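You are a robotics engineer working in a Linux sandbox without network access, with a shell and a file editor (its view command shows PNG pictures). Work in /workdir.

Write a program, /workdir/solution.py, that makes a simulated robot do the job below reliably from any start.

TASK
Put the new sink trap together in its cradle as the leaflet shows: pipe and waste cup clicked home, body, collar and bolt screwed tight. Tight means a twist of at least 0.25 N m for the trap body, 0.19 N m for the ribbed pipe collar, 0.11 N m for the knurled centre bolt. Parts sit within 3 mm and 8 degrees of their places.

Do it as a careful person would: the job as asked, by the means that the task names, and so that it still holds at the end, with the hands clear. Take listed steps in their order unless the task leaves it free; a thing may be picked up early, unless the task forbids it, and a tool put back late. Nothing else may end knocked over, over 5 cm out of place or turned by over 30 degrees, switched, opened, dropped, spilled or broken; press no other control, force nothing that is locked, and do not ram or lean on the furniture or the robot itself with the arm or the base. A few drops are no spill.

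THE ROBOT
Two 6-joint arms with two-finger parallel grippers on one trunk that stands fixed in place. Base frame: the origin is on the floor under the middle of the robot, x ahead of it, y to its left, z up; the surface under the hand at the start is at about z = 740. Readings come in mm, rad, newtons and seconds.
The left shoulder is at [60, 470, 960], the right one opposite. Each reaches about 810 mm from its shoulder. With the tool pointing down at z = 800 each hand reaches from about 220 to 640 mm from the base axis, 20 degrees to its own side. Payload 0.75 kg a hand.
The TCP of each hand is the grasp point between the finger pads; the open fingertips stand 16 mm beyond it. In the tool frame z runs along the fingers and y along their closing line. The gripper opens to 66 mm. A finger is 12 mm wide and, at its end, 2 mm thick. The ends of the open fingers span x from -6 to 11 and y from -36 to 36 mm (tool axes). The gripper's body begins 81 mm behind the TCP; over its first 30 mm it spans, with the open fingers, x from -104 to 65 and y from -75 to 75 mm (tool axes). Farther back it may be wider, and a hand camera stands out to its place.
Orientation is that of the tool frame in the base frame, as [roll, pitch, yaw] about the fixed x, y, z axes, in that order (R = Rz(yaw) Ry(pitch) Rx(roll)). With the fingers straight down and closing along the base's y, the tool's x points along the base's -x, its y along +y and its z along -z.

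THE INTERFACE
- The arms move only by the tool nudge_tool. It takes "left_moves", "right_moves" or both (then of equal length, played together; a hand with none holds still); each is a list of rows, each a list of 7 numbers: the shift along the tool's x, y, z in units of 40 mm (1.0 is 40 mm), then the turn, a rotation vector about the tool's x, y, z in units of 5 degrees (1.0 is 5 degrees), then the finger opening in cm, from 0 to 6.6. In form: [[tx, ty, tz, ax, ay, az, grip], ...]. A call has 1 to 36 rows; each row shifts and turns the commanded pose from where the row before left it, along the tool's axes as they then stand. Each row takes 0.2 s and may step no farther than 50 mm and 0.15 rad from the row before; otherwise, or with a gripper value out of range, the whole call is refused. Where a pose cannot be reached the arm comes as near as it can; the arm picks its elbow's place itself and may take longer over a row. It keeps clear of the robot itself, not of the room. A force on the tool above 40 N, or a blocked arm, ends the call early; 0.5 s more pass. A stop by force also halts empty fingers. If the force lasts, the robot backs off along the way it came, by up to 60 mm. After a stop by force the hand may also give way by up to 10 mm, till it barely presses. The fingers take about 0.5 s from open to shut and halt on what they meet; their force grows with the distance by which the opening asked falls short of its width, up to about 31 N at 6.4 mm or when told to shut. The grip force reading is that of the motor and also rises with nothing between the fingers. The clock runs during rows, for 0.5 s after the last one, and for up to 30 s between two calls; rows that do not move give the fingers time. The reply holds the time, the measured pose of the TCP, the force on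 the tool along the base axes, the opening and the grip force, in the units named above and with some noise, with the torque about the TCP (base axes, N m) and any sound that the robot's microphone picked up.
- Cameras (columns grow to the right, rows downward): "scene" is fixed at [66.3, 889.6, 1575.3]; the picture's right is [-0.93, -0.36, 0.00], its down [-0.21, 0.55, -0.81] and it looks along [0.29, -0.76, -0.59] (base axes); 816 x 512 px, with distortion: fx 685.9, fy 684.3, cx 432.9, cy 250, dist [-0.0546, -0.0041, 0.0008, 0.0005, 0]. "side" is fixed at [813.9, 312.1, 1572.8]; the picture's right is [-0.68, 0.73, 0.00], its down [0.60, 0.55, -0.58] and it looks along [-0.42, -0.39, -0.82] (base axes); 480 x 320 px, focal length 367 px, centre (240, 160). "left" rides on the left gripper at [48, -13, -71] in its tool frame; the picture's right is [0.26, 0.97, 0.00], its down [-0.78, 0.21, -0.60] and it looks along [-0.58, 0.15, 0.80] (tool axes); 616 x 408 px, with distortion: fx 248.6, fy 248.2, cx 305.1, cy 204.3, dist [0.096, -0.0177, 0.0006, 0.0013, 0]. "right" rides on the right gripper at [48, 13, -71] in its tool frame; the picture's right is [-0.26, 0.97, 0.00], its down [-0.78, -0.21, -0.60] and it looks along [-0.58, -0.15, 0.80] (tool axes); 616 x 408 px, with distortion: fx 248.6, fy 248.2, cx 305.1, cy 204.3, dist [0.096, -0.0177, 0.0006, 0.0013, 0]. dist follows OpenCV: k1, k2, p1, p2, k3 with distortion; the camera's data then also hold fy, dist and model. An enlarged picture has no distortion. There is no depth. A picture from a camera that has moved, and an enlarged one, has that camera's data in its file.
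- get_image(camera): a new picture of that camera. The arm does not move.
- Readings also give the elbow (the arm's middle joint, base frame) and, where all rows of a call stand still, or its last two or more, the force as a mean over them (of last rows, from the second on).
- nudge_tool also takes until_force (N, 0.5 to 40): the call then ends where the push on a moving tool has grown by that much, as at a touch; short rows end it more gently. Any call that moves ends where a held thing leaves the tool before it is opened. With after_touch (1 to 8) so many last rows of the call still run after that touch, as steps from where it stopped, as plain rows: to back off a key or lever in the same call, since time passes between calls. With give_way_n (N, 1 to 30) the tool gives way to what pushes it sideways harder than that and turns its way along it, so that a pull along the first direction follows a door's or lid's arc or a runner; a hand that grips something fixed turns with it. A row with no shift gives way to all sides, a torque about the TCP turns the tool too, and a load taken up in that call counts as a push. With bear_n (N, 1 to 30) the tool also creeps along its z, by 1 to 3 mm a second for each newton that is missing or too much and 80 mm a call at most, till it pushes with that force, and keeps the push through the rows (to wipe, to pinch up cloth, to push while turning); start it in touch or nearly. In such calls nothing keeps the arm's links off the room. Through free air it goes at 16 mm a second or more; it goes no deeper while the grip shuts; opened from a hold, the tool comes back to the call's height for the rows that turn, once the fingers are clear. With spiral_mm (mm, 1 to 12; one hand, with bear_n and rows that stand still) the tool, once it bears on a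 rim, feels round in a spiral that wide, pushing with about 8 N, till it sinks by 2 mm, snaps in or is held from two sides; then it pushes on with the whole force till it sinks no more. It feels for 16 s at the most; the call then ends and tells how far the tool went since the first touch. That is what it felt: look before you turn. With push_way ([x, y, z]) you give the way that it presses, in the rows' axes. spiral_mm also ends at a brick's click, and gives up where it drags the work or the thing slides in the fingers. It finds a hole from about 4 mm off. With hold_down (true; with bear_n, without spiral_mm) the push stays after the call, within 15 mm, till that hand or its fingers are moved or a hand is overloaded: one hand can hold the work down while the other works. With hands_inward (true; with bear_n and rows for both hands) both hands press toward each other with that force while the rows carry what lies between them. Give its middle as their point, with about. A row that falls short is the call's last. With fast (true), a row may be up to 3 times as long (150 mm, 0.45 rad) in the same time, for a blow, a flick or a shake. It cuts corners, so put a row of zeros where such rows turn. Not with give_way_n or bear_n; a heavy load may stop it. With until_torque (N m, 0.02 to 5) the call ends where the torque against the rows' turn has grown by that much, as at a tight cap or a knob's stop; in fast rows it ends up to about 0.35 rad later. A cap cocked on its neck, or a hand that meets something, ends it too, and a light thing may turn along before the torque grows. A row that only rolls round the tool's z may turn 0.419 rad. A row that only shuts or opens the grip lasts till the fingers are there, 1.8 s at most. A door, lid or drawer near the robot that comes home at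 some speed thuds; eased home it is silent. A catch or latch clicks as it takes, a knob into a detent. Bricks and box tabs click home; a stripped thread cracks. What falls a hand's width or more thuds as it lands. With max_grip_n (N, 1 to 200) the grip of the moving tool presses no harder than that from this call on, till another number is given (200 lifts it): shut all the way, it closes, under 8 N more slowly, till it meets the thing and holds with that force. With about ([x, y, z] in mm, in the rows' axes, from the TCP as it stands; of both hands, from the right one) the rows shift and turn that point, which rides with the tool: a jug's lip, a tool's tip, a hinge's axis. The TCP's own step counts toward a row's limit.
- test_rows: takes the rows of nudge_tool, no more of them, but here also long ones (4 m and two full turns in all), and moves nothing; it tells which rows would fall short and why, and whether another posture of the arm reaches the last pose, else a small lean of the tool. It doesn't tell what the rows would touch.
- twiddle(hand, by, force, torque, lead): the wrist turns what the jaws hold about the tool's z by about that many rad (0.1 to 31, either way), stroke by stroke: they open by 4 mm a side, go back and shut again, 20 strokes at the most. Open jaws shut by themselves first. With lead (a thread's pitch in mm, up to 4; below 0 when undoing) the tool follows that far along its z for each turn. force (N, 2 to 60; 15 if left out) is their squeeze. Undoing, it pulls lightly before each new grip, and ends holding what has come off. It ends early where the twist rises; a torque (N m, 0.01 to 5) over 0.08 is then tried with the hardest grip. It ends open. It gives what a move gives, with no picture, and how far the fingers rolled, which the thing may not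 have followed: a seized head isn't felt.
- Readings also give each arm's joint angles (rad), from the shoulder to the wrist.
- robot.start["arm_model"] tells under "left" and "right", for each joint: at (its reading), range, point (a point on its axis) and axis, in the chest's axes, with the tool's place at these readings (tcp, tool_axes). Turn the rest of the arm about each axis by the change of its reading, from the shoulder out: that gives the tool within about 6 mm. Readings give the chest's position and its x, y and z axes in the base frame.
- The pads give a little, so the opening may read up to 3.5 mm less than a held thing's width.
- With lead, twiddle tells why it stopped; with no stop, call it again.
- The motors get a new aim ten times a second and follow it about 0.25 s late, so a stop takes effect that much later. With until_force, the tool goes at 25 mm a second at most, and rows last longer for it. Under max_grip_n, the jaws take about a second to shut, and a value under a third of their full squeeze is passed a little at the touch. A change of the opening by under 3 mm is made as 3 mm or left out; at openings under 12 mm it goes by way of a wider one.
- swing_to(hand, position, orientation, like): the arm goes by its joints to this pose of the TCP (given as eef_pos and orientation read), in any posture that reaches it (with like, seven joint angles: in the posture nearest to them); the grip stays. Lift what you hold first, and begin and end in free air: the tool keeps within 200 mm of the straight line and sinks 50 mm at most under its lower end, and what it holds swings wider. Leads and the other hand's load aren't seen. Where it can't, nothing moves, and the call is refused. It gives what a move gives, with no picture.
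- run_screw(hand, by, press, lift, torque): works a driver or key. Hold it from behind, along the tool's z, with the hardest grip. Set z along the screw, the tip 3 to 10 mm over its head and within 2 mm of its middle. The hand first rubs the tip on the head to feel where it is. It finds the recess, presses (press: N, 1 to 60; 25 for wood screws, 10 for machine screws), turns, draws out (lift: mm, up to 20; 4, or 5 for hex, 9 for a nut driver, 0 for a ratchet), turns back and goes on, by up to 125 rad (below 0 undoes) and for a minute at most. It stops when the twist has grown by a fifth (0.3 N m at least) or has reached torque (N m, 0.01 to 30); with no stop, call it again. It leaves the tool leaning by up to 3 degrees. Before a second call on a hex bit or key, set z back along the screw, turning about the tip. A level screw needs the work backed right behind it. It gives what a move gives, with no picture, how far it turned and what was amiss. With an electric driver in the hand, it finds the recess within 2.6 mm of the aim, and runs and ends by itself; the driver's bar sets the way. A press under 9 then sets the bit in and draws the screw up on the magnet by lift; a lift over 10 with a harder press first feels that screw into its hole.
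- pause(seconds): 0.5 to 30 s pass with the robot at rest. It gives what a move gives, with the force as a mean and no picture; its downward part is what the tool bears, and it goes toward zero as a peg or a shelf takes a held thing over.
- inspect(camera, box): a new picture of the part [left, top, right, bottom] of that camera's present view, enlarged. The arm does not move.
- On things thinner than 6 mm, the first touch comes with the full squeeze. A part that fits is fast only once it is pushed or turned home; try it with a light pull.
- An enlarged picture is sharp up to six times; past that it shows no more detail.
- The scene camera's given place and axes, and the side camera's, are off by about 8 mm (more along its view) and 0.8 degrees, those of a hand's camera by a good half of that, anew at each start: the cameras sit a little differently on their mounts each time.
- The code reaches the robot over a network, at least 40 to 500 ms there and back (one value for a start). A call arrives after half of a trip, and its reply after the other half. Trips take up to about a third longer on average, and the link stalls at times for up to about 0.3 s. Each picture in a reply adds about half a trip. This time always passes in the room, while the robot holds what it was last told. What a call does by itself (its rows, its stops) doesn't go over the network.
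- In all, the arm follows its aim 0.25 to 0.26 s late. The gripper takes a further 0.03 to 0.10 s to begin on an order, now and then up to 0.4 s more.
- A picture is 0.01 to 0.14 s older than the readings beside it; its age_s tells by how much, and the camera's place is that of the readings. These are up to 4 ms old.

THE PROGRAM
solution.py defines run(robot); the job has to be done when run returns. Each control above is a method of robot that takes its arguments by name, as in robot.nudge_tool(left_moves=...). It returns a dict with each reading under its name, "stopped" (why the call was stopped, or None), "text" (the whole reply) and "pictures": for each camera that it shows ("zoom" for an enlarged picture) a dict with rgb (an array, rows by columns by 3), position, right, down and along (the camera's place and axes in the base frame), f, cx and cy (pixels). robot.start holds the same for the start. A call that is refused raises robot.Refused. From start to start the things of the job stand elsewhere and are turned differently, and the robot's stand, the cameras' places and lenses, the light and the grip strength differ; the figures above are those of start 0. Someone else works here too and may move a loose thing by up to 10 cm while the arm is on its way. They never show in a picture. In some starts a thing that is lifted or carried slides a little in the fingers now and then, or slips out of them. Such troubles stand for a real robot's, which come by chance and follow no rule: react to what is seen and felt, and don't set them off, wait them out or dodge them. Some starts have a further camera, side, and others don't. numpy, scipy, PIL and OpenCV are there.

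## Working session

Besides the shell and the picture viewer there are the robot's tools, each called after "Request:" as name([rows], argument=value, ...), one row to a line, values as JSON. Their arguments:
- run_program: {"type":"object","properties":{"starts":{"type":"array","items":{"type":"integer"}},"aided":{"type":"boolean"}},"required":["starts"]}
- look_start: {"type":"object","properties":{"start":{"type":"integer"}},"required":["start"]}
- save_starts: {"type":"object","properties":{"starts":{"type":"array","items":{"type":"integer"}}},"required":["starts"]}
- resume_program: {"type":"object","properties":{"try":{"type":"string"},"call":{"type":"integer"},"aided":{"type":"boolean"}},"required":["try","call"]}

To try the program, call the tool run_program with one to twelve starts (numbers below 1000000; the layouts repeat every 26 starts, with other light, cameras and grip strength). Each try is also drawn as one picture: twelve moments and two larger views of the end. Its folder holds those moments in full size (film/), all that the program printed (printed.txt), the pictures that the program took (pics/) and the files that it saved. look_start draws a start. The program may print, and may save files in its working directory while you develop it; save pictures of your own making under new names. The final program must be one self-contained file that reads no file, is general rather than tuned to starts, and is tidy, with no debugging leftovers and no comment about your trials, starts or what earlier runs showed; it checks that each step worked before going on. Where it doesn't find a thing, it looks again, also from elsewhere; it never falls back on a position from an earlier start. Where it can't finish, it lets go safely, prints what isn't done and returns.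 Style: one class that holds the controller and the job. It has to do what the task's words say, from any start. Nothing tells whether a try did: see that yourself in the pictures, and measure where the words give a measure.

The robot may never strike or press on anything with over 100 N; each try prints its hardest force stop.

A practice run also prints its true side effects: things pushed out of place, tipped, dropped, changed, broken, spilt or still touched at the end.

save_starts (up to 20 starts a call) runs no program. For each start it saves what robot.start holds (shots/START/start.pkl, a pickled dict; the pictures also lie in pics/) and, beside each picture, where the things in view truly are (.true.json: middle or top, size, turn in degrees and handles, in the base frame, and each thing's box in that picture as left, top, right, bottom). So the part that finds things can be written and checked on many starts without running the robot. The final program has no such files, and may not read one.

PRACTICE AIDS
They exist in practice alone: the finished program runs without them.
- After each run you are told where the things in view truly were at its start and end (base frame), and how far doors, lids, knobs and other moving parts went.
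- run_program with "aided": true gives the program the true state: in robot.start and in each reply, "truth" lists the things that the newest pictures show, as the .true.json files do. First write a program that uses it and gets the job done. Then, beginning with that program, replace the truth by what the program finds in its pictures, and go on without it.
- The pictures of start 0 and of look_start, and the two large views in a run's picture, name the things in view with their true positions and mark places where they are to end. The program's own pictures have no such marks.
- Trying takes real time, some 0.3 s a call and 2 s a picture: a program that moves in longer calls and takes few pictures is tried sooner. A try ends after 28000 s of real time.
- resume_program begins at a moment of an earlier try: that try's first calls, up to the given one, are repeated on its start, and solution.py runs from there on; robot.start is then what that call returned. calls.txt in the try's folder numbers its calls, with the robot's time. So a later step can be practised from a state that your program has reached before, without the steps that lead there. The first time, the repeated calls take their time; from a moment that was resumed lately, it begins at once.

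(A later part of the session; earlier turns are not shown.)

```bash
cd /workdir && cat src/f_control.py
```

```text
# ---------------------------------------------------------------- the controller and the job

class Setback(Exception):
    """A step didn't go as it should."""


class TrapFitter:
    """Puts the trap together. One Kalman filter holds where the parts and cameras are and how each arm's true pose
    differs from its readings; every picture feeds it. The parts that are in their places make up the 'trap'."""

    def __init__(self, robot):
        self.robot, self.reply = robot, robot.start
        pictures = robot.start['pictures']
        self.cameras = [name for name in pictures if name not in HANDS]
        self.gains = {name: white_balance(picture) for name, picture in pictures.items()}
        self.first_views = {name: make_view(picture, self.gains[name]) for name, picture in pictures.items()}
        self.arms = {hand: Record(q=None, aim=None, sides=np.zeros(6), offsets=np.zeros(6), opening=OPEN, gap=OPEN,
                                  held=None) for hand in HANDS}
        self.solids = dict(SHAPES, board=BOARD, trap=BOWL)
        names = [*itertools.product(HANDS, ('base', 'joints', 'tip')), *self.cameras, *self.solids]
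        self.slots = {name: slice(6 * i, 6 * i + 6) for i, name in enumerate(names)}
        self.doubt = np.zeros((6 * len(names), 6 * len(names)))
        self.frames, self.done, self.clicks, self.failed_grips = {}, [], 0, []
        self.idle_torques = [IDLE_TORQUE] * 2
        self.random = np.random.default_rng(0)
        self.take_in(robot.start)
        for hand, arm in self.arms.items():
            arm.aim = arm.q + slack(arm.q, 0)
            arm.given_mount = inverse(self.read_pose(hand)) @ self.first_views[hand].given
            arm.mount = self.true_mount(self.first_views[hand], arm)
            self.assume((hand, 'base'), SHOULDERS[hand], freedom((3, 3, 4), 0.5, 0.5))
            self.assume((hand, 'joints'), np.eye(4), np.diag((1, 0.7, 0.7, 2.6, 2.2, 2.6)) * DEG)
            self.assume((hand, 'tip'), np.eye(4), freedom(0.7, 0.5, 0.3))
        for camera in self.cameras:
            self.assume(camera, self.first_views[camera].given, freedom((8, 8, 15), 0.9, 0.9))
        for camera, view in self.first_views.items():
            self.label(view, camera)

    # -------- readings

    def read_pose(self, hand):
        axes = Rotation.from_euler('xyz', self.reply[hand + '_orientation']).as_matrix()
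        return pose(self.reply[hand + '_eef_pos'], axes)

    def take_in(self, reply):
        """Keep a reply's readings. The joint angles are coarse, so the tool's pose sharpens them."""
        self.reply = reply
        sounds = reply.get('text', '').partition('heard:')[2].partition('\n')[0]
        self.clicks += sounds.count('snap') - sounds.count('pop')
        for hand, arm in self.arms.items():
            q = np.delete(reply[hand + '_joint angles'], 2) * JOINT_SIGNS[hand]
            tool = SHOULDERS[hand] @ links(q)[6]
            weight = np.repeat((1 / 0.1, 1 / 0.0015), 3)
            slopes = self.joint_leverage(SHOULDERS[hand], q, tool[:3, 3]) * weight[:, None]
            miss = difference(tool, self.read_pose(hand)) * weight
            q = q + np.linalg.solve(slopes.T @ slopes + np.eye(6) / 0.001 ** 2, slopes.T @ miss)
            if arm.q is not None:
                tip = self.slots[hand, 'tip']
                self.doubt[tip, tip] += freedom(0.3, 0.06, 0.06) ** 2 * min(1, norm(q - arm.q) / 0.5)
            arm.q, arm.gap = q, reply[hand + '_finger_gap']

    # -------- what is known of the arms and the things

    @staticmethod
    def true_mount(view, arm):
        """Where a hand's camera truly sits, from how it sees the open fingers."""
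        view.pose = arm.given_mount
        found = fit(fingers(arm.gap), np.eye(4), [view], freedom(4.5, 0.35, 0.35))
        return inverse(found.pose) @ arm.given_mount

    @staticmethod
    def joint_leverage(base, q, about):
        return np.array([leverage(base @ frame, about)[:, 3:] @ axis for frame, (_, axis) in zip(links(q), JOINTS)]).T

    def assume(self, name, frame, loose):
        """Start afresh on something's pose, with so much freedom along its own axes."""
        slot = self.slots[name]
        self.frames[name] = frame
        self.doubt[slot], self.doubt[:, slot] = 0, 0
        self.doubt[slot, slot] = loose @ loose.T

    def tool(self, hand, q=None):
        """The tool's true pose, now or at other joint readings."""
        arm = self.arms[hand]
        angles = (arm.q if q is None else q) + arm.offsets
        return self.frames[hand, 'base'] @ links(angles)[6] @ self.frames[hand, 'tip']

    def posture(self, hand, tools):
        """The joint readings at which the tool truly has these poses."""
        from_shoulder = inverse(self.frames[hand, 'base']) @ tools @ inverse(self.frames[hand, 'tip'])
        return postures(from_shoulder) - self.arms[hand].offsets

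    def holder(self, name):
        return next((hand for hand, arm in self.arms.items() if arm.held == name), None)

    def where(self, name):
        hand = self.holder(name)
        return self.tool(hand) @ self.frames[name] if hand else self.frames[name]

    def things(self, but=()):
        """The trap and the other parts whose places are known."""
        return [name for name in self.solids if name in self.frames and name not in ('board', *but)]

    def corners(self, name):
        return carry(self.where(name), outer_points(self.solids[name]))

    def loosen(self, name, shift, tilt, spin=0.0):
        """Allow for a thing having moved by about so many mm and degrees."""
        slot = self.slots[name]
        self.doubt[slot, slot] += freedom(shift, tilt, spin) ** 2

    def loosen_board(self, shift):
        """Allow for the board having slid by about so many mm, with all that lies on it."""
        slopes = np.zeros((len(self.doubt), 6))
        for name in ['board'] + self.things():
            if not self.holder(name):
                slopes[self.slots[name]] = inverse(leverage(self.frames[name], self.frames['board'][:3, 3]))
        slopes = slopes @ freedom((shift, shift, 0), 0, 0.15 * shift)
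        self.doubt += slopes @ slopes.T

    def arm_slopes(self, hand, q, about):
        """How a point fixed to the hand depends on the filter's unknowns."""
        slopes, base = np.zeros((6, len(self.doubt))), self.frames[hand, 'base']
        slopes[:, self.slots[hand, 'base']] = leverage(base, about)
        slopes[:, self.slots[hand, 'joints']] = self.joint_leverage(base, q + self.arms[hand].offsets, about)
        slopes[:, self.slots[hand, 'tip']] = leverage(self.tool(hand, q), about)
        return slopes

    def slopes(self, name, view, about):
        """How a thing's pose as a view sees it depends on the filter's unknowns."""
        slopes = np.zeros((6, len(self.doubt)))
        if view.camera in HANDS:
            slopes -= self.arm_slopes(view.camera, view.q[view.camera], about)
        else:
            slopes[:, self.slots[view.camera]] -= leverage(self.frames[view.camera], about)
        slopes[:, self.slots[name]] += leverage(self.seen_at(name, view), about)
        hand = self.holder(name)
        if hand:
            slopes += self.arm_slopes(hand, view.q[hand], about)
        return slopes

    def seen_at(self, name, view):
        hand = self.holder(name)
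        return self.tool(hand, view.q[hand]) @ self.frames[name] if hand else self.frames[name]

    def amend(self, change):
        for name, slot in self.slots.items():
            if name[1:] == ('joints',):
                self.arms[name[0]].offsets += change[slot]
            elif name in self.frames:
                self.frames[name] = self.frames[name] @ pose(change[slot][:3], turn(change[slot][3:]))

    # -------- looking

    def label(self, view, camera):
        """Note with a view how the arms stood when it was taken."""
        view.camera = camera
        view.q = {hand: arm.q for hand, arm in self.arms.items()}
        view.gaps = {hand: arm.gap for hand, arm in self.arms.items()}
        if camera in HANDS:
            tool = inverse(SHOULDERS[camera]) @ view.given @ inverse(self.arms[camera].given_mount)
            view.q[camera] = postures(tool)
        return self.orient(view)

    def orient(self, view):
        """Give a view its camera's pose as best known now."""
        camera = view.camera
        if camera in HANDS:
            view.pose = self.tool(camera, view.q[camera]) @ self.arms[camera].mount
        else:
            view.pose = self.frames[camera]
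        return view

    def look(self, camera, points=None, border=10):
        """A new picture; with points, enlarged to what lies within a border (mm) round them."""
        whole = Record(**vars(self.first_views[camera]))
        whole.q = {hand: arm.q for hand, arm in self.arms.items()}
        self.orient(whole)
        box = None
        if points is not None and in_picture(whole, points).any():
            pixels = project(whole, points[(points - whole.pose[:3, 3]) @ whole.pose[:3, 2] > 10])
            margin = border / pixel_size(whole, points.mean(0))
            low, high = np.maximum(pixels.min(0) - margin, 0), np.minimum(pixels.max(0) + margin, whole.size)
            half = whole.size * np.clip(((high - low) / whole.size).max(), 1 / 6, 1) / 2
            middle = np.clip((low + high) / 2, half, whole.size - half)
            if half[0] < 0.42 * whole.size[0]:
                box = [int(value) for value in (*(middle - half), *(middle + half))]
        reply = self.robot.inspect(camera=camera, box=box) if box else self.robot.get_image(camera=camera)
        return self.label(make_view(reply['pictures']['zoom' if box else camera], self.gains[camera]), camera)

    def arm_solids(self, hand, q, gap):
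        """An arm in a posture: the fingers, the rest of the hand, the upper arm and the forearm."""
        frames = [self.frames[hand, 'base'] @ frame for frame in links(q + self.arms[hand].offsets)]
        return placed(hand_solids(gap), self.tool(hand, q)) + placed(UPPER_ARM_SOLID, frames[1]) \
            + placed(FOREARM_SOLID, frames[2])

    def in_the_way(self, view, name):
        """What can hide a thing in a view."""
        solids = placed(FITTINGS, self.frames['board'])
        for hand in HANDS:
            solids += self.arm_solids(hand, view.q[hand], view.gaps[hand])[:2 if hand == view.camera else None]
        for other in self.things(but=[name]):
            solids += placed(self.solids[other], self.seen_at(other, view))
        return solids

    def compare(self, view, name):
        """Fit a thing to a view within what the filter allows."""
        solids, at, others = self.solids[name], self.seen_at(name, self.orient(view)), self.in_the_way(view, name)
        points = outline(placed(solids, at), view, 8, others).points
        about = points.mean(0) if len(points) else at[:3, 3]
        slopes = self.slopes(name, view, about)
        depth = np.r_[0.003 * (about - view.pose[:3, 3]), 0, 0, 0]
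        floor = freedom(0.06 + 0.3 * pixel_size(view, about), *[0.06 if name == 'board' else 0.25] * 2) ** 2
        prior = slopes @ self.doubt @ slopes.T + floor + np.outer(depth, depth)
        found = fit(solids, at, [view], np.linalg.cholesky(prior), carry(inverse(at), about), others)
        found.prior, found.gain = prior, self.doubt @ slopes.T @ np.linalg.inv(prior)
        return found

    def spout_turn(self, at, views):
        """The turn of the body about its axis at which the views show its spout best, and how much better than now."""
        spins = spun(Z, np.arange(0, 360, 5) * DEG)
        evidence = np.zeros(len(spins))
        for view in views:
            size, others = pixel_size(view, at[:3, 3]), self.in_the_way(view, 'body')
            step = int(np.clip(round(0.9 / size), 1, 8))
            nudges = np.stack(np.meshgrid(*[np.arange(-2, 3) * 0.7 / size] * 2), -1).reshape(-1, 1, 2)
            for k, spin in enumerate(spins):
                barrel, spout = placed(SHAPES['body'], at @ spin)
                edges = outline([spout], view, 2, [barrel] + others)
                if len(edges.points):
                    strength = match(view, edges, edges.pixels + nudges, step).max()
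                    evidence[k] += len(edges.points) * max(strength - 0.27, 0)
        return spins[evidence.argmax()], evidence.max() - evidence[[-1, 0, 1]].max()

    def see(self, view, name, least=0.45):
        """Whether a view shows a thing about where it is believed to be; if so, the filter learns from that."""
        found = self.compare(view, name)
        if name == 'body' and found.score > 0.3:
            spin, gain = self.spout_turn(found.pose, [view])
            if gain > 15:
                self.frames[name] = self.frames[name] @ spin
                self.loosen(name, 0, 0, 4)
                found = self.compare(view, name)
        if found.score < least - FAINT.get(name, 0) or found.count < 25 or found.strain > 40:
            return False
        self.learn(found, found.gain)
        return True

    def learn(self, found, gain):
        self.amend(gain @ found.change)
        self.doubt -= gain @ (found.prior - found.spread) @ gain.T
        self.doubt = (self.doubt + self.doubt.T) / 2

    def best_guess(self, name, views, guesses, enough):
        """Fit a part to the views from one guess (pose, freedom, handicap) after another till one rates high enough,
        and take it to be where the best of them puts it."""
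        own, best = np.zeros((len(self.doubt), 1)), Record(score=-np.inf)
        own[self.slots[name]] = 1
        for at, loose, handicap in guesses:
            self.assume(name, at, loose)
            scores = []
            for view in views:
                found = self.compare(view, name)
                if found.count >= 25:
                    scores.append(found.score - 0.002 * found.strain)
                    if found.score > 0.25:
                        self.learn(found, found.gain * own)
            trial = Record(score=np.mean(scores or [0]) - handicap, pose=self.frames[name])
            best = max(best, trial, key=lambda trial: trial.score)
            if best.score > enough:
                break
        self.assume(name, best.pose, freedom(0.7, 1.5, 3 * (name == 'body')))
        return best.score

    # -------- moving

    def play(self, hand, aims, **options):
        """Send the motors through these aims. True if nothing stopped them."""
        arm = self.arms[hand]
        stations = [links(arm.aim)[6]]
        for goal in links(aims)[6]:
            change = difference(stations[-1], goal)
            count = int(max(norm(change[:3]) / 45, norm(change[3:]) / 0.14)) + 1
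            stations += [moved(stations[-1], change * k / count, stations[-1][:3, 3]) for k in range(1, count + 1)]
        steps = inverse(np.array(stations[:-1])) @ np.array(stations[1:])
        rows = [[*(step[:3, 3] / 40), *(turn_vector(step) / (5 * DEG)), arm.opening / 10] for step in steps]
        for chunk in np.array_split(np.array(rows), -(-len(rows) // 36)):
            self.take_in(self.robot.nudge_tool(**{hand + '_moves': chunk.tolist()}, **options))
            if self.reply['stopped']:
                arm.aim, arm.sides = arm.q + slack(arm.q, 0), np.zeros(6)
                return False
        arm.aim = aims[-1]
        return True

    def follow(self, hand, path, rest=1, relax=False, **options):
        """Lead the joints through free air along a path, with their sag and friction made up for. Relaxed, they
        then stay where they are; otherwise they go on precisely, but creep."""
        arm = self.arms[hand]
        path = np.concatenate([path] + [path[-1:]] * (rest + 2 * relax))
        sides = []
        for step in np.diff(path, axis=0, prepend=[arm.q]):
            arm.sides = np.clip(arm.sides + step / 0.0005, -1, 1)
            sides.append(arm.sides)
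        if relax:
            arm.sides = sides[-1] = np.zeros(6)
        if not self.play(hand, path + slack(path, np.array(sides)), **options):
            return False
        arm.aim = arm.q + slack(arm.q, arm.sides)
        return np.abs(arm.q - path[-1]).max() < 0.1

    def bear(self, hand, tools, presses, **options):
        """Lead the tool through poses while it presses straight down with so many newtons at each."""
        arm, aims, last = self.arms[hand], [], self.arms[hand].q
        for q, press in zip(self.posture(hand, tools), presses + np.zeros(len(tools))):
            grip = carry(self.tool(hand, q), (3, 0, 8))
            lever = self.joint_leverage(self.frames[hand, 'base'], q + arm.offsets, grip)[2] / 1000
            arm.sides, last = np.clip(arm.sides + (q - last) / 0.002, -1, 1), q
            aims.append(q + slack(q, arm.sides) - press * lever / STIFFNESS)
        return self.play(hand, np.array(aims), **options)

    def glide(self, hand, goal, step=10.0, **options):
        """Go straight to a pose, by so many mm a row."""
        path = self.posture(hand, straight(self.tool(hand), goal, step))
        if leeway(path).min() < -0.12:
            raise Setback('a pose is out of reach')
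        return self.follow(hand, path, **options)

    def steer(self, hand, shift, point=(0, 0, 0)):
        """Shift a point that rides with the tool by a little. Small turns reach the motors only coarsely, so the aim
        is merely shifted, by the nudge that does it best with each joint sticking till its friction is overcome."""
        arm, q = self.arms[hand], self.arms[hand].q
        aimed, friction = links(arm.aim)[6], slack(q, 1) - slack(q, 0)
        rates = inverse(self.joint_leverage(np.eye(4), arm.aim, aimed[:3, 3]))[:, :3] @ aimed[:3, :3]
        effects = self.joint_leverage(self.frames[hand, 'base'], q + arm.offsets, carry(self.tool(hand), point))[:3]
        pulls = arm.sides * friction + NUDGES @ rates.T
        moves = (pulls - np.clip(pulls, -friction, friction)) @ effects.T
        best = (norm(moves - shift) ** 2 + 0.015 * norm(NUDGES) ** 2).argmin()
        if not self.play(hand, postures(aimed @ pose(NUDGES[best]))[None]):
            raise Setback('the hand was held up')
        step = arm.q - q
        arm.sides = np.where(np.abs(step) > 0.0015, np.sign(step), np.clip((pulls[best] - step) / friction, -1, 1))

    def settle(self, hand, goal, within=1.2):
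        """Close in on a pose till the tool is there within so many mm; whether it came that near, or nearly."""
        for _ in range(9):
            miss = goal[:3, 3] - self.tool(hand)[:3, 3]
            if norm(miss) < within:
                break
            self.steer(hand, 0.8 * miss / max(1, norm(miss) / 3))
        return norm(goal[:3, 3] - self.tool(hand)[:3, 3]) < 2 * within

    def lower(self, hand, point, goal, gate):
        """Bring a point that rides with the tool down to a goal in short steps, pressing lightly at the most. It waits
        to be lined up before it passes the gate, a height above the goal. Returns how far off it ended."""
        pressed, miss = 0.0, carry(self.tool(hand), point) - goal
        for count in range(30):
            lined_up = norm(miss[:2]) < 0.45 + 0.02 * count or miss[2] < gate - 1
            if pressed > 7 or (lined_up and abs(miss[2]) < 0.6) or (gate > 0 and miss[2] < 0):
                break
            if miss[2] > gate + 2 or not lined_up:
                down = np.clip(0.6 * (miss[2] - gate - min(gate + 0.3, 1.2)), -0.8 * (gate == 0), 3)
            else:
                down = min(miss[2] * 0.8, 1.5 if miss[2] > gate - 3 else 4)
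            self.steer(hand, np.r_[-0.8 * miss[:2] / max(1, norm(miss[:2]) / 2), -down], point)
            height, miss = miss[2], carry(self.tool(hand), point) - goal
            pressed = max(0.0, pressed + down - (height - miss[2]))
        return norm(miss)

    def set_fingers(self, hand, opening, force=200):
        arm = self.arms[hand]
        arm.opening = float(np.clip(opening, 0, OPEN))
        self.play(hand, arm.aim[None], max_grip_n=force)

    # -------- keeping clear

    def obstacles(self, but=()):
        solids = placed(BOARD + FITTINGS + SURROUNDINGS, self.frames['board'])
        for name in self.things(but):
            if not self.holder(name):
                solids += placed(self.solids[name], self.frames[name])
        return solids

    def arm_balls(self, hand, q, gap=None, load=True):
        """Balls that cover the hand, what it holds and the forearm, at each of some postures."""
        arm = self.arms[hand]
        balls = hand_balls(hand, arm.gap if gap is None else gap)
        if arm.held and load:
            points = carry(self.frames[arm.held], outer_points(SHAPES[arm.held]))
            balls = np.r_[balls, np.c_[points, np.ones(len(points))]]
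        forearm = self.frames[hand, 'base'] @ links(q + arm.offsets)[2]
        return np.concatenate([balls_at(self.tool(hand, q), balls),
                               balls_at(forearm, np.array([(0, 0, z, 36) for z in range(0, 300, 55)]))], -2)

    def room(self, hand, q):
        """How far each of the arm's balls is from the things, and lastly the arm from the other, at some postures."""
        balls = self.arm_balls(hand, q)
        other = self.arm_balls(OTHER[hand], self.arms[OTHER[hand]].q)
        large, other = balls[:, balls[0, :, 3] > 3, None], other[other[:, 3] > 3]
        apart = norm(large[..., :3] - other[:, :3]) - large[..., 3] - other[:, 3] - 25
        return np.c_[clearance(balls, self.obstacles()), apart.min((-1, -2))]

    def awkwardness(self, hand, tools, gap, solids, least):
        """What speaks against each of some poses of the tool; infinite where it is out of reach or hits a solid."""
        q = self.posture(hand, tools)
        costs = np.full(q.shape[:-1], np.inf)
        within = leeway(q) > 0
        if within.any():
            q = q[within]
            balls = self.arm_balls(hand, q, gap, load=False)
            gaps = clearance(balls, solids, 26.0) - 0.2 * balls[..., 3] - least
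            strain = np.maximum(0.45 - np.minimum(q - LOWEST, HIGHEST - q), 0)
            crowding = np.where(gaps.min(1) > 0, 0, np.inf) + 0.05 * (np.exp(-gaps / 4) * (4 + balls[..., 3])).sum(1)
            costs[within] = crowding + 8 * (strain ** 2).sum(1) + 0.04 * q[:, 3] ** 2 + 0.04 * q[:, 5] ** 2
        return costs

    def way_via(self, hand, corners, ends):
        """The way through some postures, and how clear it is, given the room at its ends: 0 is well clear of
        everything, and -1 only just."""
        pieces = [corners[:1]]
        for a, b in zip(corners, corners[1:]):
            places = links(np.linspace(a, b, 12))[6][:, :3, 3]
            count = np.ceil(max(norm(np.diff(places, axis=0)).sum() / 26, np.abs(b - a).max() / 0.1))
            pieces.append(np.linspace(a, b, int(count) + 1)[1:])
        path = np.concatenate(pieces)
        places = self.tool(hand, path)[:, None, :3, 3]
        wanted = np.minimum(30, np.minimum(*(ends[k] + 0.2 * norm(places - places[k]) for k in (0, -1))))
        spare = ((self.room(hand, path) - wanted) / (4 + 0.45 * np.maximum(wanted, 0))).min(1)[min(1, len(path) - 1):]
        return Record(path=path[-len(spare):], corners=corners, spare=spare.min(),
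                      cost=(np.minimum(spare, 0) ** 2).sum() + 0.02 * len(path))

    def way_to(self, hand, goal, apart):
        """A short and clear way to a pose that should lie so far apart from the other arm. Ways that rise at their
        ends are tried first; if none of them will do, the clearest is bent at random till it does."""
        start, end = self.arms[hand].q, self.posture(hand, goal)
        ends = self.room(hand, np.array([start, end]))
        ends[1, -1] = max(ends[1, -1], apart)

        def raised(q, up, back):
            tool = self.tool(hand, q)
            inward = unit((SHOULDERS[hand][:3, 3] - tool[:3, 3]) * (1, 1, 0))
            return np.clip(self.posture(hand, shifted(tool, up * Z + back * inward)), LOWEST, HIGHEST) if up else q

        lifts = ((0, 0), (50, 0), (100, 0), (170, 20), (250, 50), (60, 100), (160, 150), (280, 180))
        routes = [np.array([start, raised(start, *a), raised(end, *b), end]) for a in lifts for b in lifts]
        routes.sort(key=lambda corners: norm(np.diff(self.tool(hand, corners)[:, :3, 3], axis=0)).sum())
        ways = []
        for corners in routes:
            ways.append(self.way_via(hand, corners, ends))
            if ways[-1].spare > -0.1:
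                return ways[-1]
        best = max(ways, key=lambda way: way.spare)
        bent = self.way_via(hand, np.r_[[start], best.path[np.arange(1, 4) * len(best.path) // 4], [end]], ends)
        for _ in range(200):
            if max(best.spare, bent.spare) > -0.5:
                break
            corners, k = bent.corners.copy(), self.random.integers(1, 4)
            bend = self.random.normal(size=6) * self.random.uniform(0.02, 0.15)
            corners[k] = np.clip(corners[k] + bend, LOWEST, HIGHEST)
            bent = min(bent, self.way_via(hand, corners, ends), key=lambda way: way.cost)
        return max(best, bent, key=lambda way: way.spare)

    def reach(self, hand, goal, make_way=True, **options):
        """Go to a pose if there is a clear way to it; the other arm may have to make way."""
        way, other = self.way_to(hand, goal, 15 * make_way), OTHER[hand]
        if make_way and way.spare < -0.1 and norm(self.tool(other)[:3, 3] - PARKED[other][:3, 3]) > 20:
            self.reach(other, PARKED[other], make_way=False, relax=True)
            way = self.way_to(hand, goal, 0)
        if way.spare > -1 and not self.follow(hand, way.path, **options):
            raise Setback('the arm was stopped on its way')
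        return way.spare > -1

    def travel(self, hand, goal, **options):
        if not self.reach(hand, goal, **options):
            raise Setback('there is no free way for the arm')
```

```bash
cd /workdir && cat dev/lab.py dev/res.py dev/t_drop.py dev/fake.py dev/logged.py dev/ed.py
```

```text
"""Development helpers: a subclass with logging."""
from common import *
import re,traceback
NM={'red bowl seal':'seal','blue pipe washer':'washer','black waste gasket':'gasket','trap bowl':'trap','trap body':'body','tail pipe':'pipe','ribbed pipe collar':'collar','waste cup':'cup','waste flange':'flange','knurled centre bolt':'bolt','domed stopper':'stopper','teal trap board':'board'}
def layout(s): return {NM.get(k,k):t for k,t in truth(s%26).items()}
class Lab(TrapFitter):
    n=0; pictures=True; calls=0
    def log(self,*a): print('%4d %5.0f'%(self.calls,self.reply['t']),*a,flush=True)
    def rel(self,T): return carry(inverse(self.frames['board']),T[:3,3]).round(1)
    def compare(self,view,name):
        self.last=f=super().compare(view,name); return f
    def see(self,view,name,*a,**k):
        ok=super().see(view,name,*a,**k); f=self.last; T=self.where(name)
        self.log('  see' if ok else '  MISS',name,view.camera,'%.2f n%d st%.1f'%(f.score,f.count,f.strain),'at',T[:3,3].round(1) if name=='board' else self.rel(T),'tilt',(T[:2,2]/DEG).round(1),'yaw %.1f'%(heading(T[:3,0])/DEG) if name in('body','board','trap') else '','#%d'%(self.n+1))
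        self.shot(view,[name],('' if ok else 'MISS ')+name); return ok
    def shot(self,view,names,text=''):
        self.n+=1
        if not self.pictures: return
        self.orient(view); im=draw(view,[placed(self.solids[n],self.seen_at(n,view)) for n in names],self.in_the_way(view,names[0]),text=' '*12+text,spacing=7)
        cv2.imwrite('dbg_%03d.jpg'%self.n,im)
    def take_in(self,reply):
        super().take_in(reply)
        if self.tz is not None: self.tz.append(reply)
        if reply is not self.robot.start:
            self.calls+=1; extra=[l for l in reply['text'].split('\n') if l and not l.startswith(('left_','right_','t:','chest','left joints','right joints','stops so far'))]
            if extra: self.log('  !',*extra)
    def look(self,*a,**k):
        self.calls+=1; return super().look(*a,**k)
    def state(self):
        d={k:v for k,v in vars(self).items() if k not in('robot','last')}
        for v in d['first_views'].values(): v.cache={}
        return d
    def save(self,path,**more): pickle.dump(dict(self.state(),**more),open(path,'wb'))
    @classmethod
    def resume(cls,robot,path):
        L=cls.__new__(cls); vars(L).update(pickle.load(open(path,'rb'))); L.robot=robot or Record(start=None)
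        L.idle_torques=getattr(L,'idle_torques',[.07]*9); L.failed_grips=getattr(L,'failed_grips',[]); L.random=np.random.default_rng(0); L.clicks=getattr(L,'clicks',len(set(CLICKED)&set(L.done))); L.solids.update({k:v for k,v in SHAPES.items() if not L.holder(k)}); return L
    def st(self,hand):
        r=self.reply; return 'gap %.1f gf %.0f F %s Tz %.2f tcp %s'%(r[hand+'_finger_gap'],r[hand+'_grip_force'],r[hand+'_contact_force'],r[hand+'_ft_torque'][2],self.rel(self.tool(hand)))
    def close_on(self,hand,name):
        try: super().close_on(hand,name)
        finally:
            if not getattr(self,'quiet',0): self.log('  shut',hand,name,self.st(hand))
    def open_from(self,hand,name):
        if self.arms[hand].held: self.log('  open',hand,name,'at',self.rel(self.where(name)),self.st(hand))
        super().open_from(hand,name)
    def plan(self,name,*a,**k):
        p=super().plan(name,*a,**k)
        self.log('plan',name,a,k,'NONE' if not np.isfinite(p.cost) else '%s %.1f t%d'%(p.hand,p.cost,round((np.pi-lean(p.grip))/DEG)*(1 if p.grip[2,0]<=0 else -1))+(' via(%d,%d%s)'%(*self.rel(p.stop)[:2],' lying' if lean(p.stop)>.5 else '') if p.stop is not None else ''))
        return p
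    def settle(self,hand,goal,*a,**k):
        self.tr=[]; self.pt=(np.zeros(3),goal[:3,3]); ok=super().settle(hand,goal,*a,**k); m=difference(goal,self.tool(hand)); self.pt=None
        self.log('  settle',ok,' '.join(self.tr),m[:3].round(1),'%.1fdeg'%(norm(m[3:])/DEG)); return ok
    def stroke(self,hand,name,angle,enough,careful):
        self.quiet=1; self.tz=[]; t=super().stroke(hand,name,angle,enough,careful); T=self.where(name)
        self.log('  stroke',name,'%.0f'%(angle/DEG),'z %.1f'%self.offset(name)[0],'yaw %.0f'%(heading(T[:3,0])/DEG),'gap',self.arms[hand].gap,' '.join('%d'%round(100*r[hand+'_ft_torque'][2]) for r in self.tz[1:]),'idle %.2f'%np.median(self.idle_torques),t); self.tz=None; return t
    tz=None
    def install(self,name):
        self.quiet=0; self.tries=getattr(self,'tries',0)+1; self.save('at_%04d_%s.pkl'%(self.calls,name)); self.log('=====',name); super().install(name)
    def locate(self,name):
        self.save('at_%04d_%s_recover.pkl'%(self.calls,name)); self.log('RECOVER',name); return super().locate(name)
    def set_aside(self,name): self.log('ASIDE',name); super().set_aside(name)
    def hold_cup(self,hand,hold):
        super().hold_cup(hand,hold); self.log('  hold',hand,self.tool(hand)[:3,2],self.st(hand))
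    def sweep(self,hand,name,hold=None):
        p=super().sweep(hand,name,hold)
        if hold: return p
        self.log('  sweep',hand,'%.1f'%p.cost,'' if not np.isfinite(p.cost) else '%d t%.0f az%.0f'%(len(p.grips),180-lean(p.grips[0])/DEG,heading(p.grips[0][:3,2])/DEG)); return p
    def reach(self,hand,goal,*a,**k):
        ok=super().reach(hand,goal,*a,**k)
        if not ok: self.log('  NOWAY',hand,self.rel(goal))
        return ok
    def join(self,name):
        self.quiet=0; self.log('join',name,np.round(self.offset(name),2)); super().join(name)
    def recognise(self,name,views,spots):
        self.trials=[]; ok=super().recognise(name,views,spots); self.log('recognise',name,ok,' '.join(self.trials[:6]),len(self.trials)); return ok
    def try_out(self,name,at,views):
        r=super().try_out(name,at,views); getattr(self,'trials',[]).append('%.2f@(%d,%d)T%d'%(r.score,*self.rel(r.pose)[:2],lean(r.pose)/DEG)); return r
    def press(self,hand,name):
        c=self.calls; ok=super().press(hand,name); self.log('  press',ok,2+2*(self.calls-c-1),'N',self.st(hand)); return ok
    def lower(self,hand,point,goal,gate):
        self.tr=[]; self.pt=(point,goal); r=super().lower(hand,point,goal,gate); self.pt=None
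        e=carry(self.tool(hand),point)-goal
        self.log('  lower gate %.1f:'%gate,' '.join(self.tr),'-> %.1f/%.1f'%(norm(e[:2]),e[2]),'F',self.reply[hand+'_contact_force'],'gap',self.arms[hand].gap); return r
    pt=None
    def steer(self,hand,shift,*a):
        if self.pt: e=carry(self.tool(hand),self.pt[0])-self.pt[1]; self.tr.append('%.1f/%.1f'%(norm(e[:2]),e[2]))
        super().steer(hand,shift,*a)
    def tamp(self,name,wider):
        self.log('tamp',name,np.round(self.offset(name),2)); super().tamp(name,wider)
def picture_of(run,n):
    calls=[int(l.split()[0]) for l in open(f'/workdir/runs/{run}/calls.txt') if 'inspect' in l or 'get_image' in l]
    pics=sorted((f for f in glob.glob(f'/workdir/runs/{run}/pics/*.png') if not os.path.basename(f).startswith('000')),key=lambda f:int(os.path.basename(f).split('_')[0]))
    return pics[calls.index(n)]
"""Resume helper: picks the saved state whose joint readings match robot.start."""
from lab import *
def pick(robot,pattern):
    best=None
    for f in glob.glob('/workdir/runs/'+pattern):
        d=pickle.load(open(f,'rb')); r=d['reply']
        e=sum(np.abs(np.array(r[h+'_eef_pos'])-robot.start[h+'_eef_pos']).sum() for h in HANDS)+abs(r['t']-robot.start['t'])*.01
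        if best is None or e<best[0]: best=e,f
    print('resume',best); return best[1]
def logged(L,job):
    out=sys.stdout; sys.stdout=open('log.txt','w'); t=time.process_time()
    try: job(L)
    except Setback as e: L.log('SETBACK',e); print('SETBACK',e)
    finally: sys.stdout.close(); sys.stdout=out
    lines=open('log.txt').read().split('\n')
    print(len(L.done),'done;',' '.join(l[:60] for l in lines if l.startswith(('Setback','SETBACK','Giving','The left','The right')))[:500],'cpu %d'%(time.process_time()-t))
def go(robot,pattern,job): logged(Lab.resume(robot,pick(robot,pattern)),job)
def whole(robot): logged(Lab(robot),Lab.work)
def rest(L):
    for name in PARTS:
        if name not in L.done: L.persist(lambda:L.install(name),name)
    L.stand_down()
from lab import *
names=sys.argv[1].split(','); N=int(sys.argv[2]); rng=np.random.default_rng(1)
runs=['074_start171','077_start174','077_start177','077_start181']
def sample(L,name):
    solid=SHAPES[name][0]; others=[s for o in L.things(but=[name]) for s in placed(L.solids[o],L.where(o))]+placed(FITTINGS,L.frames['board'])
    while True:
        kinds={'bolt':[90,90,90,180],'pipe':[90],'body':[90,0],'cup':[90,0,180],'collar':[0,180,90],'flange':[0,180],'stopper':[0,180]}.get(name,[0])
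        tilt=rng.choice(kinds); A=spun(Z,rng.uniform(0,7))@spun(X,tilt*DEG); A=A@pose(-solid.middle)
        pts=carry(A,outer_points(SHAPES[name])); r=rng.uniform(50,130); a=rng.uniform(0,7)
        at=shifted(A,np.r_[carry(L.frames['board'],(r*np.cos(a),r*np.sin(a),0))[:2],BOARD_Z-pts[:,2].min()])
        P=carry(at,outer_points(SHAPES[name]))
        if clearance(np.c_[P,np.zeros(len(P))],others).min()>1 and carry(inverse(L.frames['board']),P)[:,0].max()<125: return at,tilt,r,a
for name in names:
    res=[]; t0=time.time()
    for run in runs:
        L=Lab.resume(None,sorted(glob.glob(f'/workdir/runs/{run}/at_*_{name}.pkl'))[0]); L.log=lambda *a:None; L.failed_grips=[]
        for k in range(N):
            at,tilt,r,a=sample(L,name); L.frames[name]=at
            take=min(L.handling_costs(h,name,at,L.grips(name)[0],L.obstacles([name])).min() for h in HANDS)
            c=L.plan(name).cost if np.isfinite(take) else np.inf
            res.append((tilt,r,(a/DEG)%360,take,c))
    R=np.array(res); print(name,'%.0fs'%(time.time()-t0),' '.join('T%d: n%d notake %d noplan %d;'%(t,(R[:,0]==t).sum(),np.isinf(R[R[:,0]==t,3]).sum(),np.isinf(R[R[:,0]==t,4]).sum()) for t in np.unique(R[:,0])))
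    print('   ',' '.join('T%d r%d a%d%s'%(*x[:3],'' if np.isinf(x[3]) else '*') for x in R if np.isinf(x[4]))[:420],flush=True)
"""A stand-in for planning tests: moves succeed exactly, pictures always agree."""
from lab import *
class Fake(Lab):
    def play(self,hand,aims,**o):
        self.calls+=1; return True
    def follow(self,hand,path,rest=1,relax=False,**o):
        arm=self.arms[hand]; arm.q=path[-1]; arm.gap=arm.opening if not arm.held else arm.gap; self.calls+=1; self.path=path; return True
    def settle(self,hand,goal,*a,**k): self.arms[hand].q=self.posture(hand,goal); return True
    def lower(self,hand,point,goal,gate):
        t=self.tool(hand); self.arms[hand].q=self.posture(hand,shifted(t,goal-carry(t,point))); return 0
    def check(self,*a): return True
    def look(self,*a,**k): return None
    def see(self,*a,**k): return True
    def check_at_trap(self,*a): return True
    def close_on(self,hand,name): self.arms[hand].gap=PARTS[name].width; self.arms[hand].opening=0
    def set_fingers(self,hand,o,force=200): self.arms[hand].opening=o; self.arms[hand].gap=o or 41
    def find_on_trap(self,name,c,h,*a): self.frames[name]=self.on_axis(name,h); return True
    def look_at_trap(self,*a): pass
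    def save(self,*a): pass
    def bear(self,*a,**k): return True
    def press(self,*a): return True
    def screw(self,hand,name,grips,twist): self.log('  sweep',hand,len(grips),'t%.0f az%.0f'%(180-lean(grips[0])/DEG,heading(grips[0][:3,2])/DEG),'apart %.0f'%(25+self.room(hand,self.posture(hand,self.on_axis(None,PARTS[name].seat)@grips))[:,-1].min())); return True
import sys; sys.path.insert(0,'/workdir/dev')
from res import *
def run(robot): whole(robot)
def sub(f,a,b):
    f=f if f.startswith('/') else '/workdir/'+f
    t=open(f).read(); assert t.count(a)==1,(f,a,t.count(a)); open(f,'w').write(t.replace(a,b))
def swap(f,start,end,new):
    f=f if f.startswith('/') else '/workdir/'+f
    t=open(f).read(); a=t.index(start); b=t.index(end,a+1) if end else len(t); open(f,'w').write(t[:a]+new+t[b:])
```

```bash
cd /workdir && ls runs/077_start193 | grep -v dbg_ | head -40; grep -n "Setback\|RECOVER\|plan bolt\|recognise bolt" runs/077_start193/log.txt | head -20; sed -n '/===== bolt/,$p' runs/077_start193/log.txt | head -30 | cut -c1-170
```

```text
at_0028_seal.pkl
at_0080_body.pkl
at_0234_pipe.pkl
at_0294_washer.pkl
at_0322_collar.pkl
at_0470_cup.pkl
at_0482_cup_recover.pkl
at_0484_cup.pkl
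at_0539_gasket.pkl
at_0567_flange.pkl
at_0569_flange_recover.pkl
at_0571_flange.pkl
at_0639_bolt.pkl
at_0651_bolt_recover.pkl
at_0657_bolt.pkl
at_0657_bolt_recover.pkl
at_0659_bolt.pkl
at_0659_bolt_recover.pkl
at_0665_bolt.pkl
at_0665_bolt_recover.pkl
at_0671_bolt.pkl
at_0671_bolt_recover.pkl
at_0677_bolt.pkl
at_0677_bolt_recover.pkl
at_0679_bolt.pkl
at_0679_bolt_recover.pkl
at_0685_bolt.pkl
at_0685_bolt_recover.pkl
at_0691_bolt.pkl
at_0691_bolt_recover.pkl
at_0697_bolt.pkl
at_0697_bolt_recover.pkl
at_0703_bolt.pkl
at_0703_bolt_recover.pkl
at_0705_bolt.pkl
calls.txt
film
film.png
log.txt
pics
41:  28    48 recognise bolt True 0.78@(54,73)T0 1
56:  28    48 plan bolt () {'ignored': ['seal', 'body', 'pipe', 'washer', 'collar', 'cup', 'gasket', 'flange'], 'ahead': True} left 2.9 t40
269:Setback: the arm was stopped on its way.
270: 482   972 RECOVER cup
332:Setback: the flange is not where it was.
333: 569  1125 RECOVER flange
380: 639  1248 plan bolt (False,) {} left 2.9 t40
387:Setback: the bolt did not come up.
388: 651  1270 RECOVER bolt
391: 657  1286 recognise bolt True 0.24@(31,50)T0 0.10@(0,164)T0 0.16@(186,90)T14 0.42@(43,38)T25 0.06@(1,161)T0 0.16@(209,86)T0 18
393: 657  1286 plan bolt (False,) {} NONE
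394:Setback: there is no way to take the bolt.
395: 657  1286 RECOVER bolt
397: 659  1292 recognise bolt True 0.25@(31,50)T0 0.16@(209,86)T0 0.04@(71,-62)T0 0.39@(51,43)T32 0.14@(222,84)T0 0.03@(79,-75)T0 10
399: 659  1292 plan bolt (False,) {} NONE
400:Setback: there is no way to take the bolt.
401: 659  1292 RECOVER bolt
404: 665  1310 recognise bolt True 0.25@(32,49)T0 0.17@(209,86)T0 0.10@(2,163)T0 0.44@(55,48)T36 0.18@(219,78)T23 0.07@(8,160)T0 21
406: 665  1310 plan bolt (False,) {} NONE
407:Setback: there is no way to take the bolt.
 639  1248 ===== bolt
 639  1248 plan bolt (False,) {} left 2.9 t40
 641  1255   see bolt left 0.80 n114 st0.3 at [55.2 72.7 -0.3] tilt [-0.1  0.2]  #236
 643  1258   see bolt left 0.76 n118 st0.3 at [55.2 72.7 -0.3] tilt [-0.1  0.1]  #237
 645  1261   settle True 0.8/1.2 [0.1 0.  0.2] 0.1deg
 646  1262   shut left bolt gap 16.4 gf 27 F [1.2, -0.8, 2.5] Tz -0.02 tcp [53.4 76.  41.3]
 647  1265   ! stopped in row 5 (left hand): the held thing left the tool; the commanded pose is now the measured one
 648  1265   MISS bolt left 0.00 n57 st0.0 at [54.2 73.5 27.4] tilt [ 0.1 -0.1]  #238
Setback: the bolt did not come up.
 651  1270 RECOVER bolt
 657  1286   see bolt left 0.71 n98 st0.1 at [63.5 63.5  7.4] tilt [-30.1 -48.8]  #239
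 657  1286   see bolt left 0.71 n100 st2.7 at [62.6 63.8  8.1] tilt [-30.2 -48.7]  #240
 657  1286 recognise bolt True 0.24@(31,50)T0 0.10@(0,164)T0 0.16@(186,90)T14 0.42@(43,38)T25 0.06@(1,161)T0 0.16@(209,86)T0 18
 657  1286 ===== bolt
 657  1286 plan bolt (False,) {} NONE
Setback: there is no way to take the bolt.
 657  1286 RECOVER bolt
 659  1292   see bolt left 0.65 n84 st0.1 at [63.7 62.   4.8] tilt [-31.9 -47.4]  #241
 659  1292 recognise bolt True 0.25@(31,50)T0 0.16@(209,86)T0 0.04@(71,-62)T0 0.39@(51,43)T32 0.14@(222,84)T0 0.03@(79,-75)T0 10
 659  1292 ===== bolt
 659  1292 plan bolt (False,) {} NONE
Setback: there is no way to take the bolt.
 659  1292 RECOVER bolt
 665  1310   see bolt left 0.68 n98 st0.1 at [62.7 63.5  7.5] tilt [-30.6 -48.4]  #242
 665  1310   see bolt left 0.72 n100 st0.5 at [62.7 63.3  7.6] tilt [-30.4 -48.6]  #243
 665  1310 recognise bolt True 0.25@(32,49)T0 0.17@(209,86)T0 0.10@(2,163)T0 0.44@(55,48)T36 0.18@(219,78)T23 0.07@(8,160)T0 21
 665  1310 ===== bolt
 665  1310 plan bolt (False,) {} NONE
Setback: there is no way to take the bolt.
 665  1310 RECOVER bolt
```

```bash
cd /workdir && grep -n -A12 "^def attitudes" src/*.py; grep -n -A22 "^def hand_balls" src/*.py; grep -n -A6 "^def tool_axes" src/*.py; grep -n "DETOUR\b.*=\|HARD.*=" src/*.py | head -3; cat dev/common.py | head -20; head -30 src/a_geom.py
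```

```text
src/c_fit.py:141:def attitudes(solid, low, high):
src/c_fit.py-142-    """Poses in which a lathe rests over the origin, tilted toward all sides by between so many degrees."""
src/c_fit.py-143-    apart = 8 / max(solid.middle[2], 30)
src/c_fit.py-144-    axes = np.concatenate([spun(Z, np.arange(count) * 2 * np.pi / count) @ spun(Y, tilt)
src/c_fit.py-145-                           for tilt in np.arange(low * DEG, high * DEG + 1e-6, apart)
src/c_fit.py-146-                           for count in [1 + int(2 * np.pi * np.sin(tilt) / apart)]])
src/c_fit.py-147-    points = outer_points([solid]) - solid.middle
src/c_fit.py-148-    return pose(-(axes[:, 2, :3] @ points.T).min(1)[:, None] * Z, axes[:, :3, :3]) @ pose(-solid.middle)
src/c_fit.py-149-
src/c_fit.py-150-
src/c_fit.py-151-def scan(solids, views, poses, reach):
src/c_fit.py-152-    """Each pose, shifted level within a reach (mm) to where the solids suit the views best: (score, pose, view)."""
src/c_fit.py-153-    found, steps = [], np.arange(-reach, reach + 1, 2.5)
src/e_arm.py:67:def hand_balls(hand, gap):
src/e_arm.py-68-    """Balls (x, y, z, radius) that cover the hand, in the tool's frame; the fingers come first."""
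src/e_arm.py-69-    balls = []
src/e_arm.py-70-    for z, radius in ((15, 1), (10, 1.6), (3, 2.6), (-6, 3.8), (-18, 5.5), (-32, 8), (-50, 10), (-68, 10)):
src/e_arm.py-71-        back = 16 - max(z, -50)
src/e_arm.py-72-        for x, side in itertools.product((-2.5 - 0.34 * back + radius, 8.5 + 0.3 * back - radius), (1, -1)):
src/e_arm.py-73-            balls.append((x, side * (gap / 2 + 0.06 * back + radius), z, radius))
src/e_arm.py-74-    side = -1 if hand == 'left' else 1
src/e_arm.py-75-    balls += [(0, y, z, 21) for y in np.linspace(-58, 58, 6) for z in (-93, -109)]
src/e_arm.py-76-    balls += [(53, 14 * side, -79, 15), (33, 10 * side, -95, 12), (0, 0, -125, 31), (0, 0, -165, 35), (0, 0, -200, 38),
src/e_arm.py-77-              (-50, 0, -125, 22), (-82, 0, -120, 33)]
src/e_arm.py-78-    return np.array(balls)
src/e_arm.py-79-
src/e_arm.py-80-
src/e_arm.py-81-def hand_solids(gap):
src/e_arm.py-82-    """What of the hand can get in a camera's way, in the tool's frame."""
src/e_arm.py-83-    def section(side, z, x0, x1, y0, y1):
src/e_arm.py-84-        return [(x, side * (gap / 2 + y), z) for x, y in ((x0, y0), (x1, y0), (x1, y1), (x0, y1))]
src/e_arm.py-85-    solids = [prism(section(side, -75, -34, 32, 6, 38), section(side, 16.5, -2.4, 8.6, 0, 2.4), BLACK)
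src/e_arm.py-86-              for side in (1, -1)]
src/e_arm.py-87-    return solids + [block((-20, -78, -105), (20, 78, -75), BLACK), block((-32, -32, -230), (32, 32, -105), BLACK),
src/e_arm.py-88-                     block((-115, -25, -155), (-32, 25, -90), BLACK), block((20, -28, -105), (68, 28, -76), BLACK)]
src/e_arm.py-89-
src/e_arm.py:59:def tool_axes(azimuth, tilt):
src/e_arm.py-60-    """The tool pointing down, tilted toward an azimuth, with its camera on the lower side."""
src/e_arm.py-61-    return spun(Z, azimuth) @ spun(Y, np.pi - np.asarray(tilt))
src/e_arm.py-62-
src/e_arm.py-63-
src/e_arm.py-64-PARKED = {hand: pose((280, side * 400, 1030)) @ tool_axes(0, 0.1) for hand, side in zip(HANDS, (1, -1))}
src/e_arm.py-65-
src/e_arm.py:18:DETOUR, HARD = 3.0, 11.0
src/i_job.py:154:                if cost > HARD and self.plan(name, aside=True).cost < cost - DETOUR:
import sys,json,glob,pickle,os,time
import numpy as np, cv2
sys.path.insert(0,'/workdir/dev')
from sheet import sheet
def load_src(g):
    text=''.join(open(f).read() for f in sorted(glob.glob('/workdir/src/*.py')))
    path='/tmp/all_src_%d.py'%os.getuid()
    if not os.path.exists(path) or open(path).read()!=text: open(path,'w').write(text)
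    exec(compile(text,path,'exec'),g)
load_src(globals())
np.set_printoptions(precision=2,suppress=True,linewidth=160)
def load(png):
    j=json.load(open(png[:-4]+'.json')); j['rgb']=cv2.imread(png)[...,::-1]; v=make_view(j,np.ones(3,np.float32)); v.name=png; return v
def truth(s):
    d={}
    for f in glob.glob(f'/workdir/shots/{s}/pics/*.true.json'):
        for t in json.load(open(f))['things']: d[t['name']]=t
    return d
def draw(v,groups,others=(),scale=1,text='',spacing=4):
    im=cv2.resize(v.rgb[...,::-1].clip(0,255).astype(np.uint8),None,fx=scale,fy=scale,interpolation=cv2.INTER_CUBIC)
"""Puts a sink trap together in its cradle, part by part in the leaflet's order.

The parts are found by fitting their outlines to the cameras' pictures. Each is fetched (by way of the board if it has
to be turned or change hands), lined up over the trap under the eye of both hand cameras, lowered in, and then pushed or
screwed home. Every step is checked; after a setback the part is looked for again and the work goes on from there.
"""
import itertools
from types import SimpleNamespace as Record

import cv2
import numpy as np
from scipy.spatial.transform import Rotation

DEG = np.pi / 180
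X, Y, Z = np.eye(3)
SQUARE = np.array([(1, 1, 0), (-1, 1, 0), (-1, -1, 0), (1, -1, 0)])


# ---------------------------------------------------------------- poses (4 x 4 matrices, or arrays of them)

def turn(vector):
    """Rotation matrix of a rotation vector."""
    vector = np.asarray(vector, float)
    return Rotation.from_rotvec(vector.reshape(-1, 3)).as_matrix().reshape(vector.shape + (3,))


def turn_vector(matrix):
    return Rotation.from_matrix(matrix[:3, :3]).as_rotvec()
```

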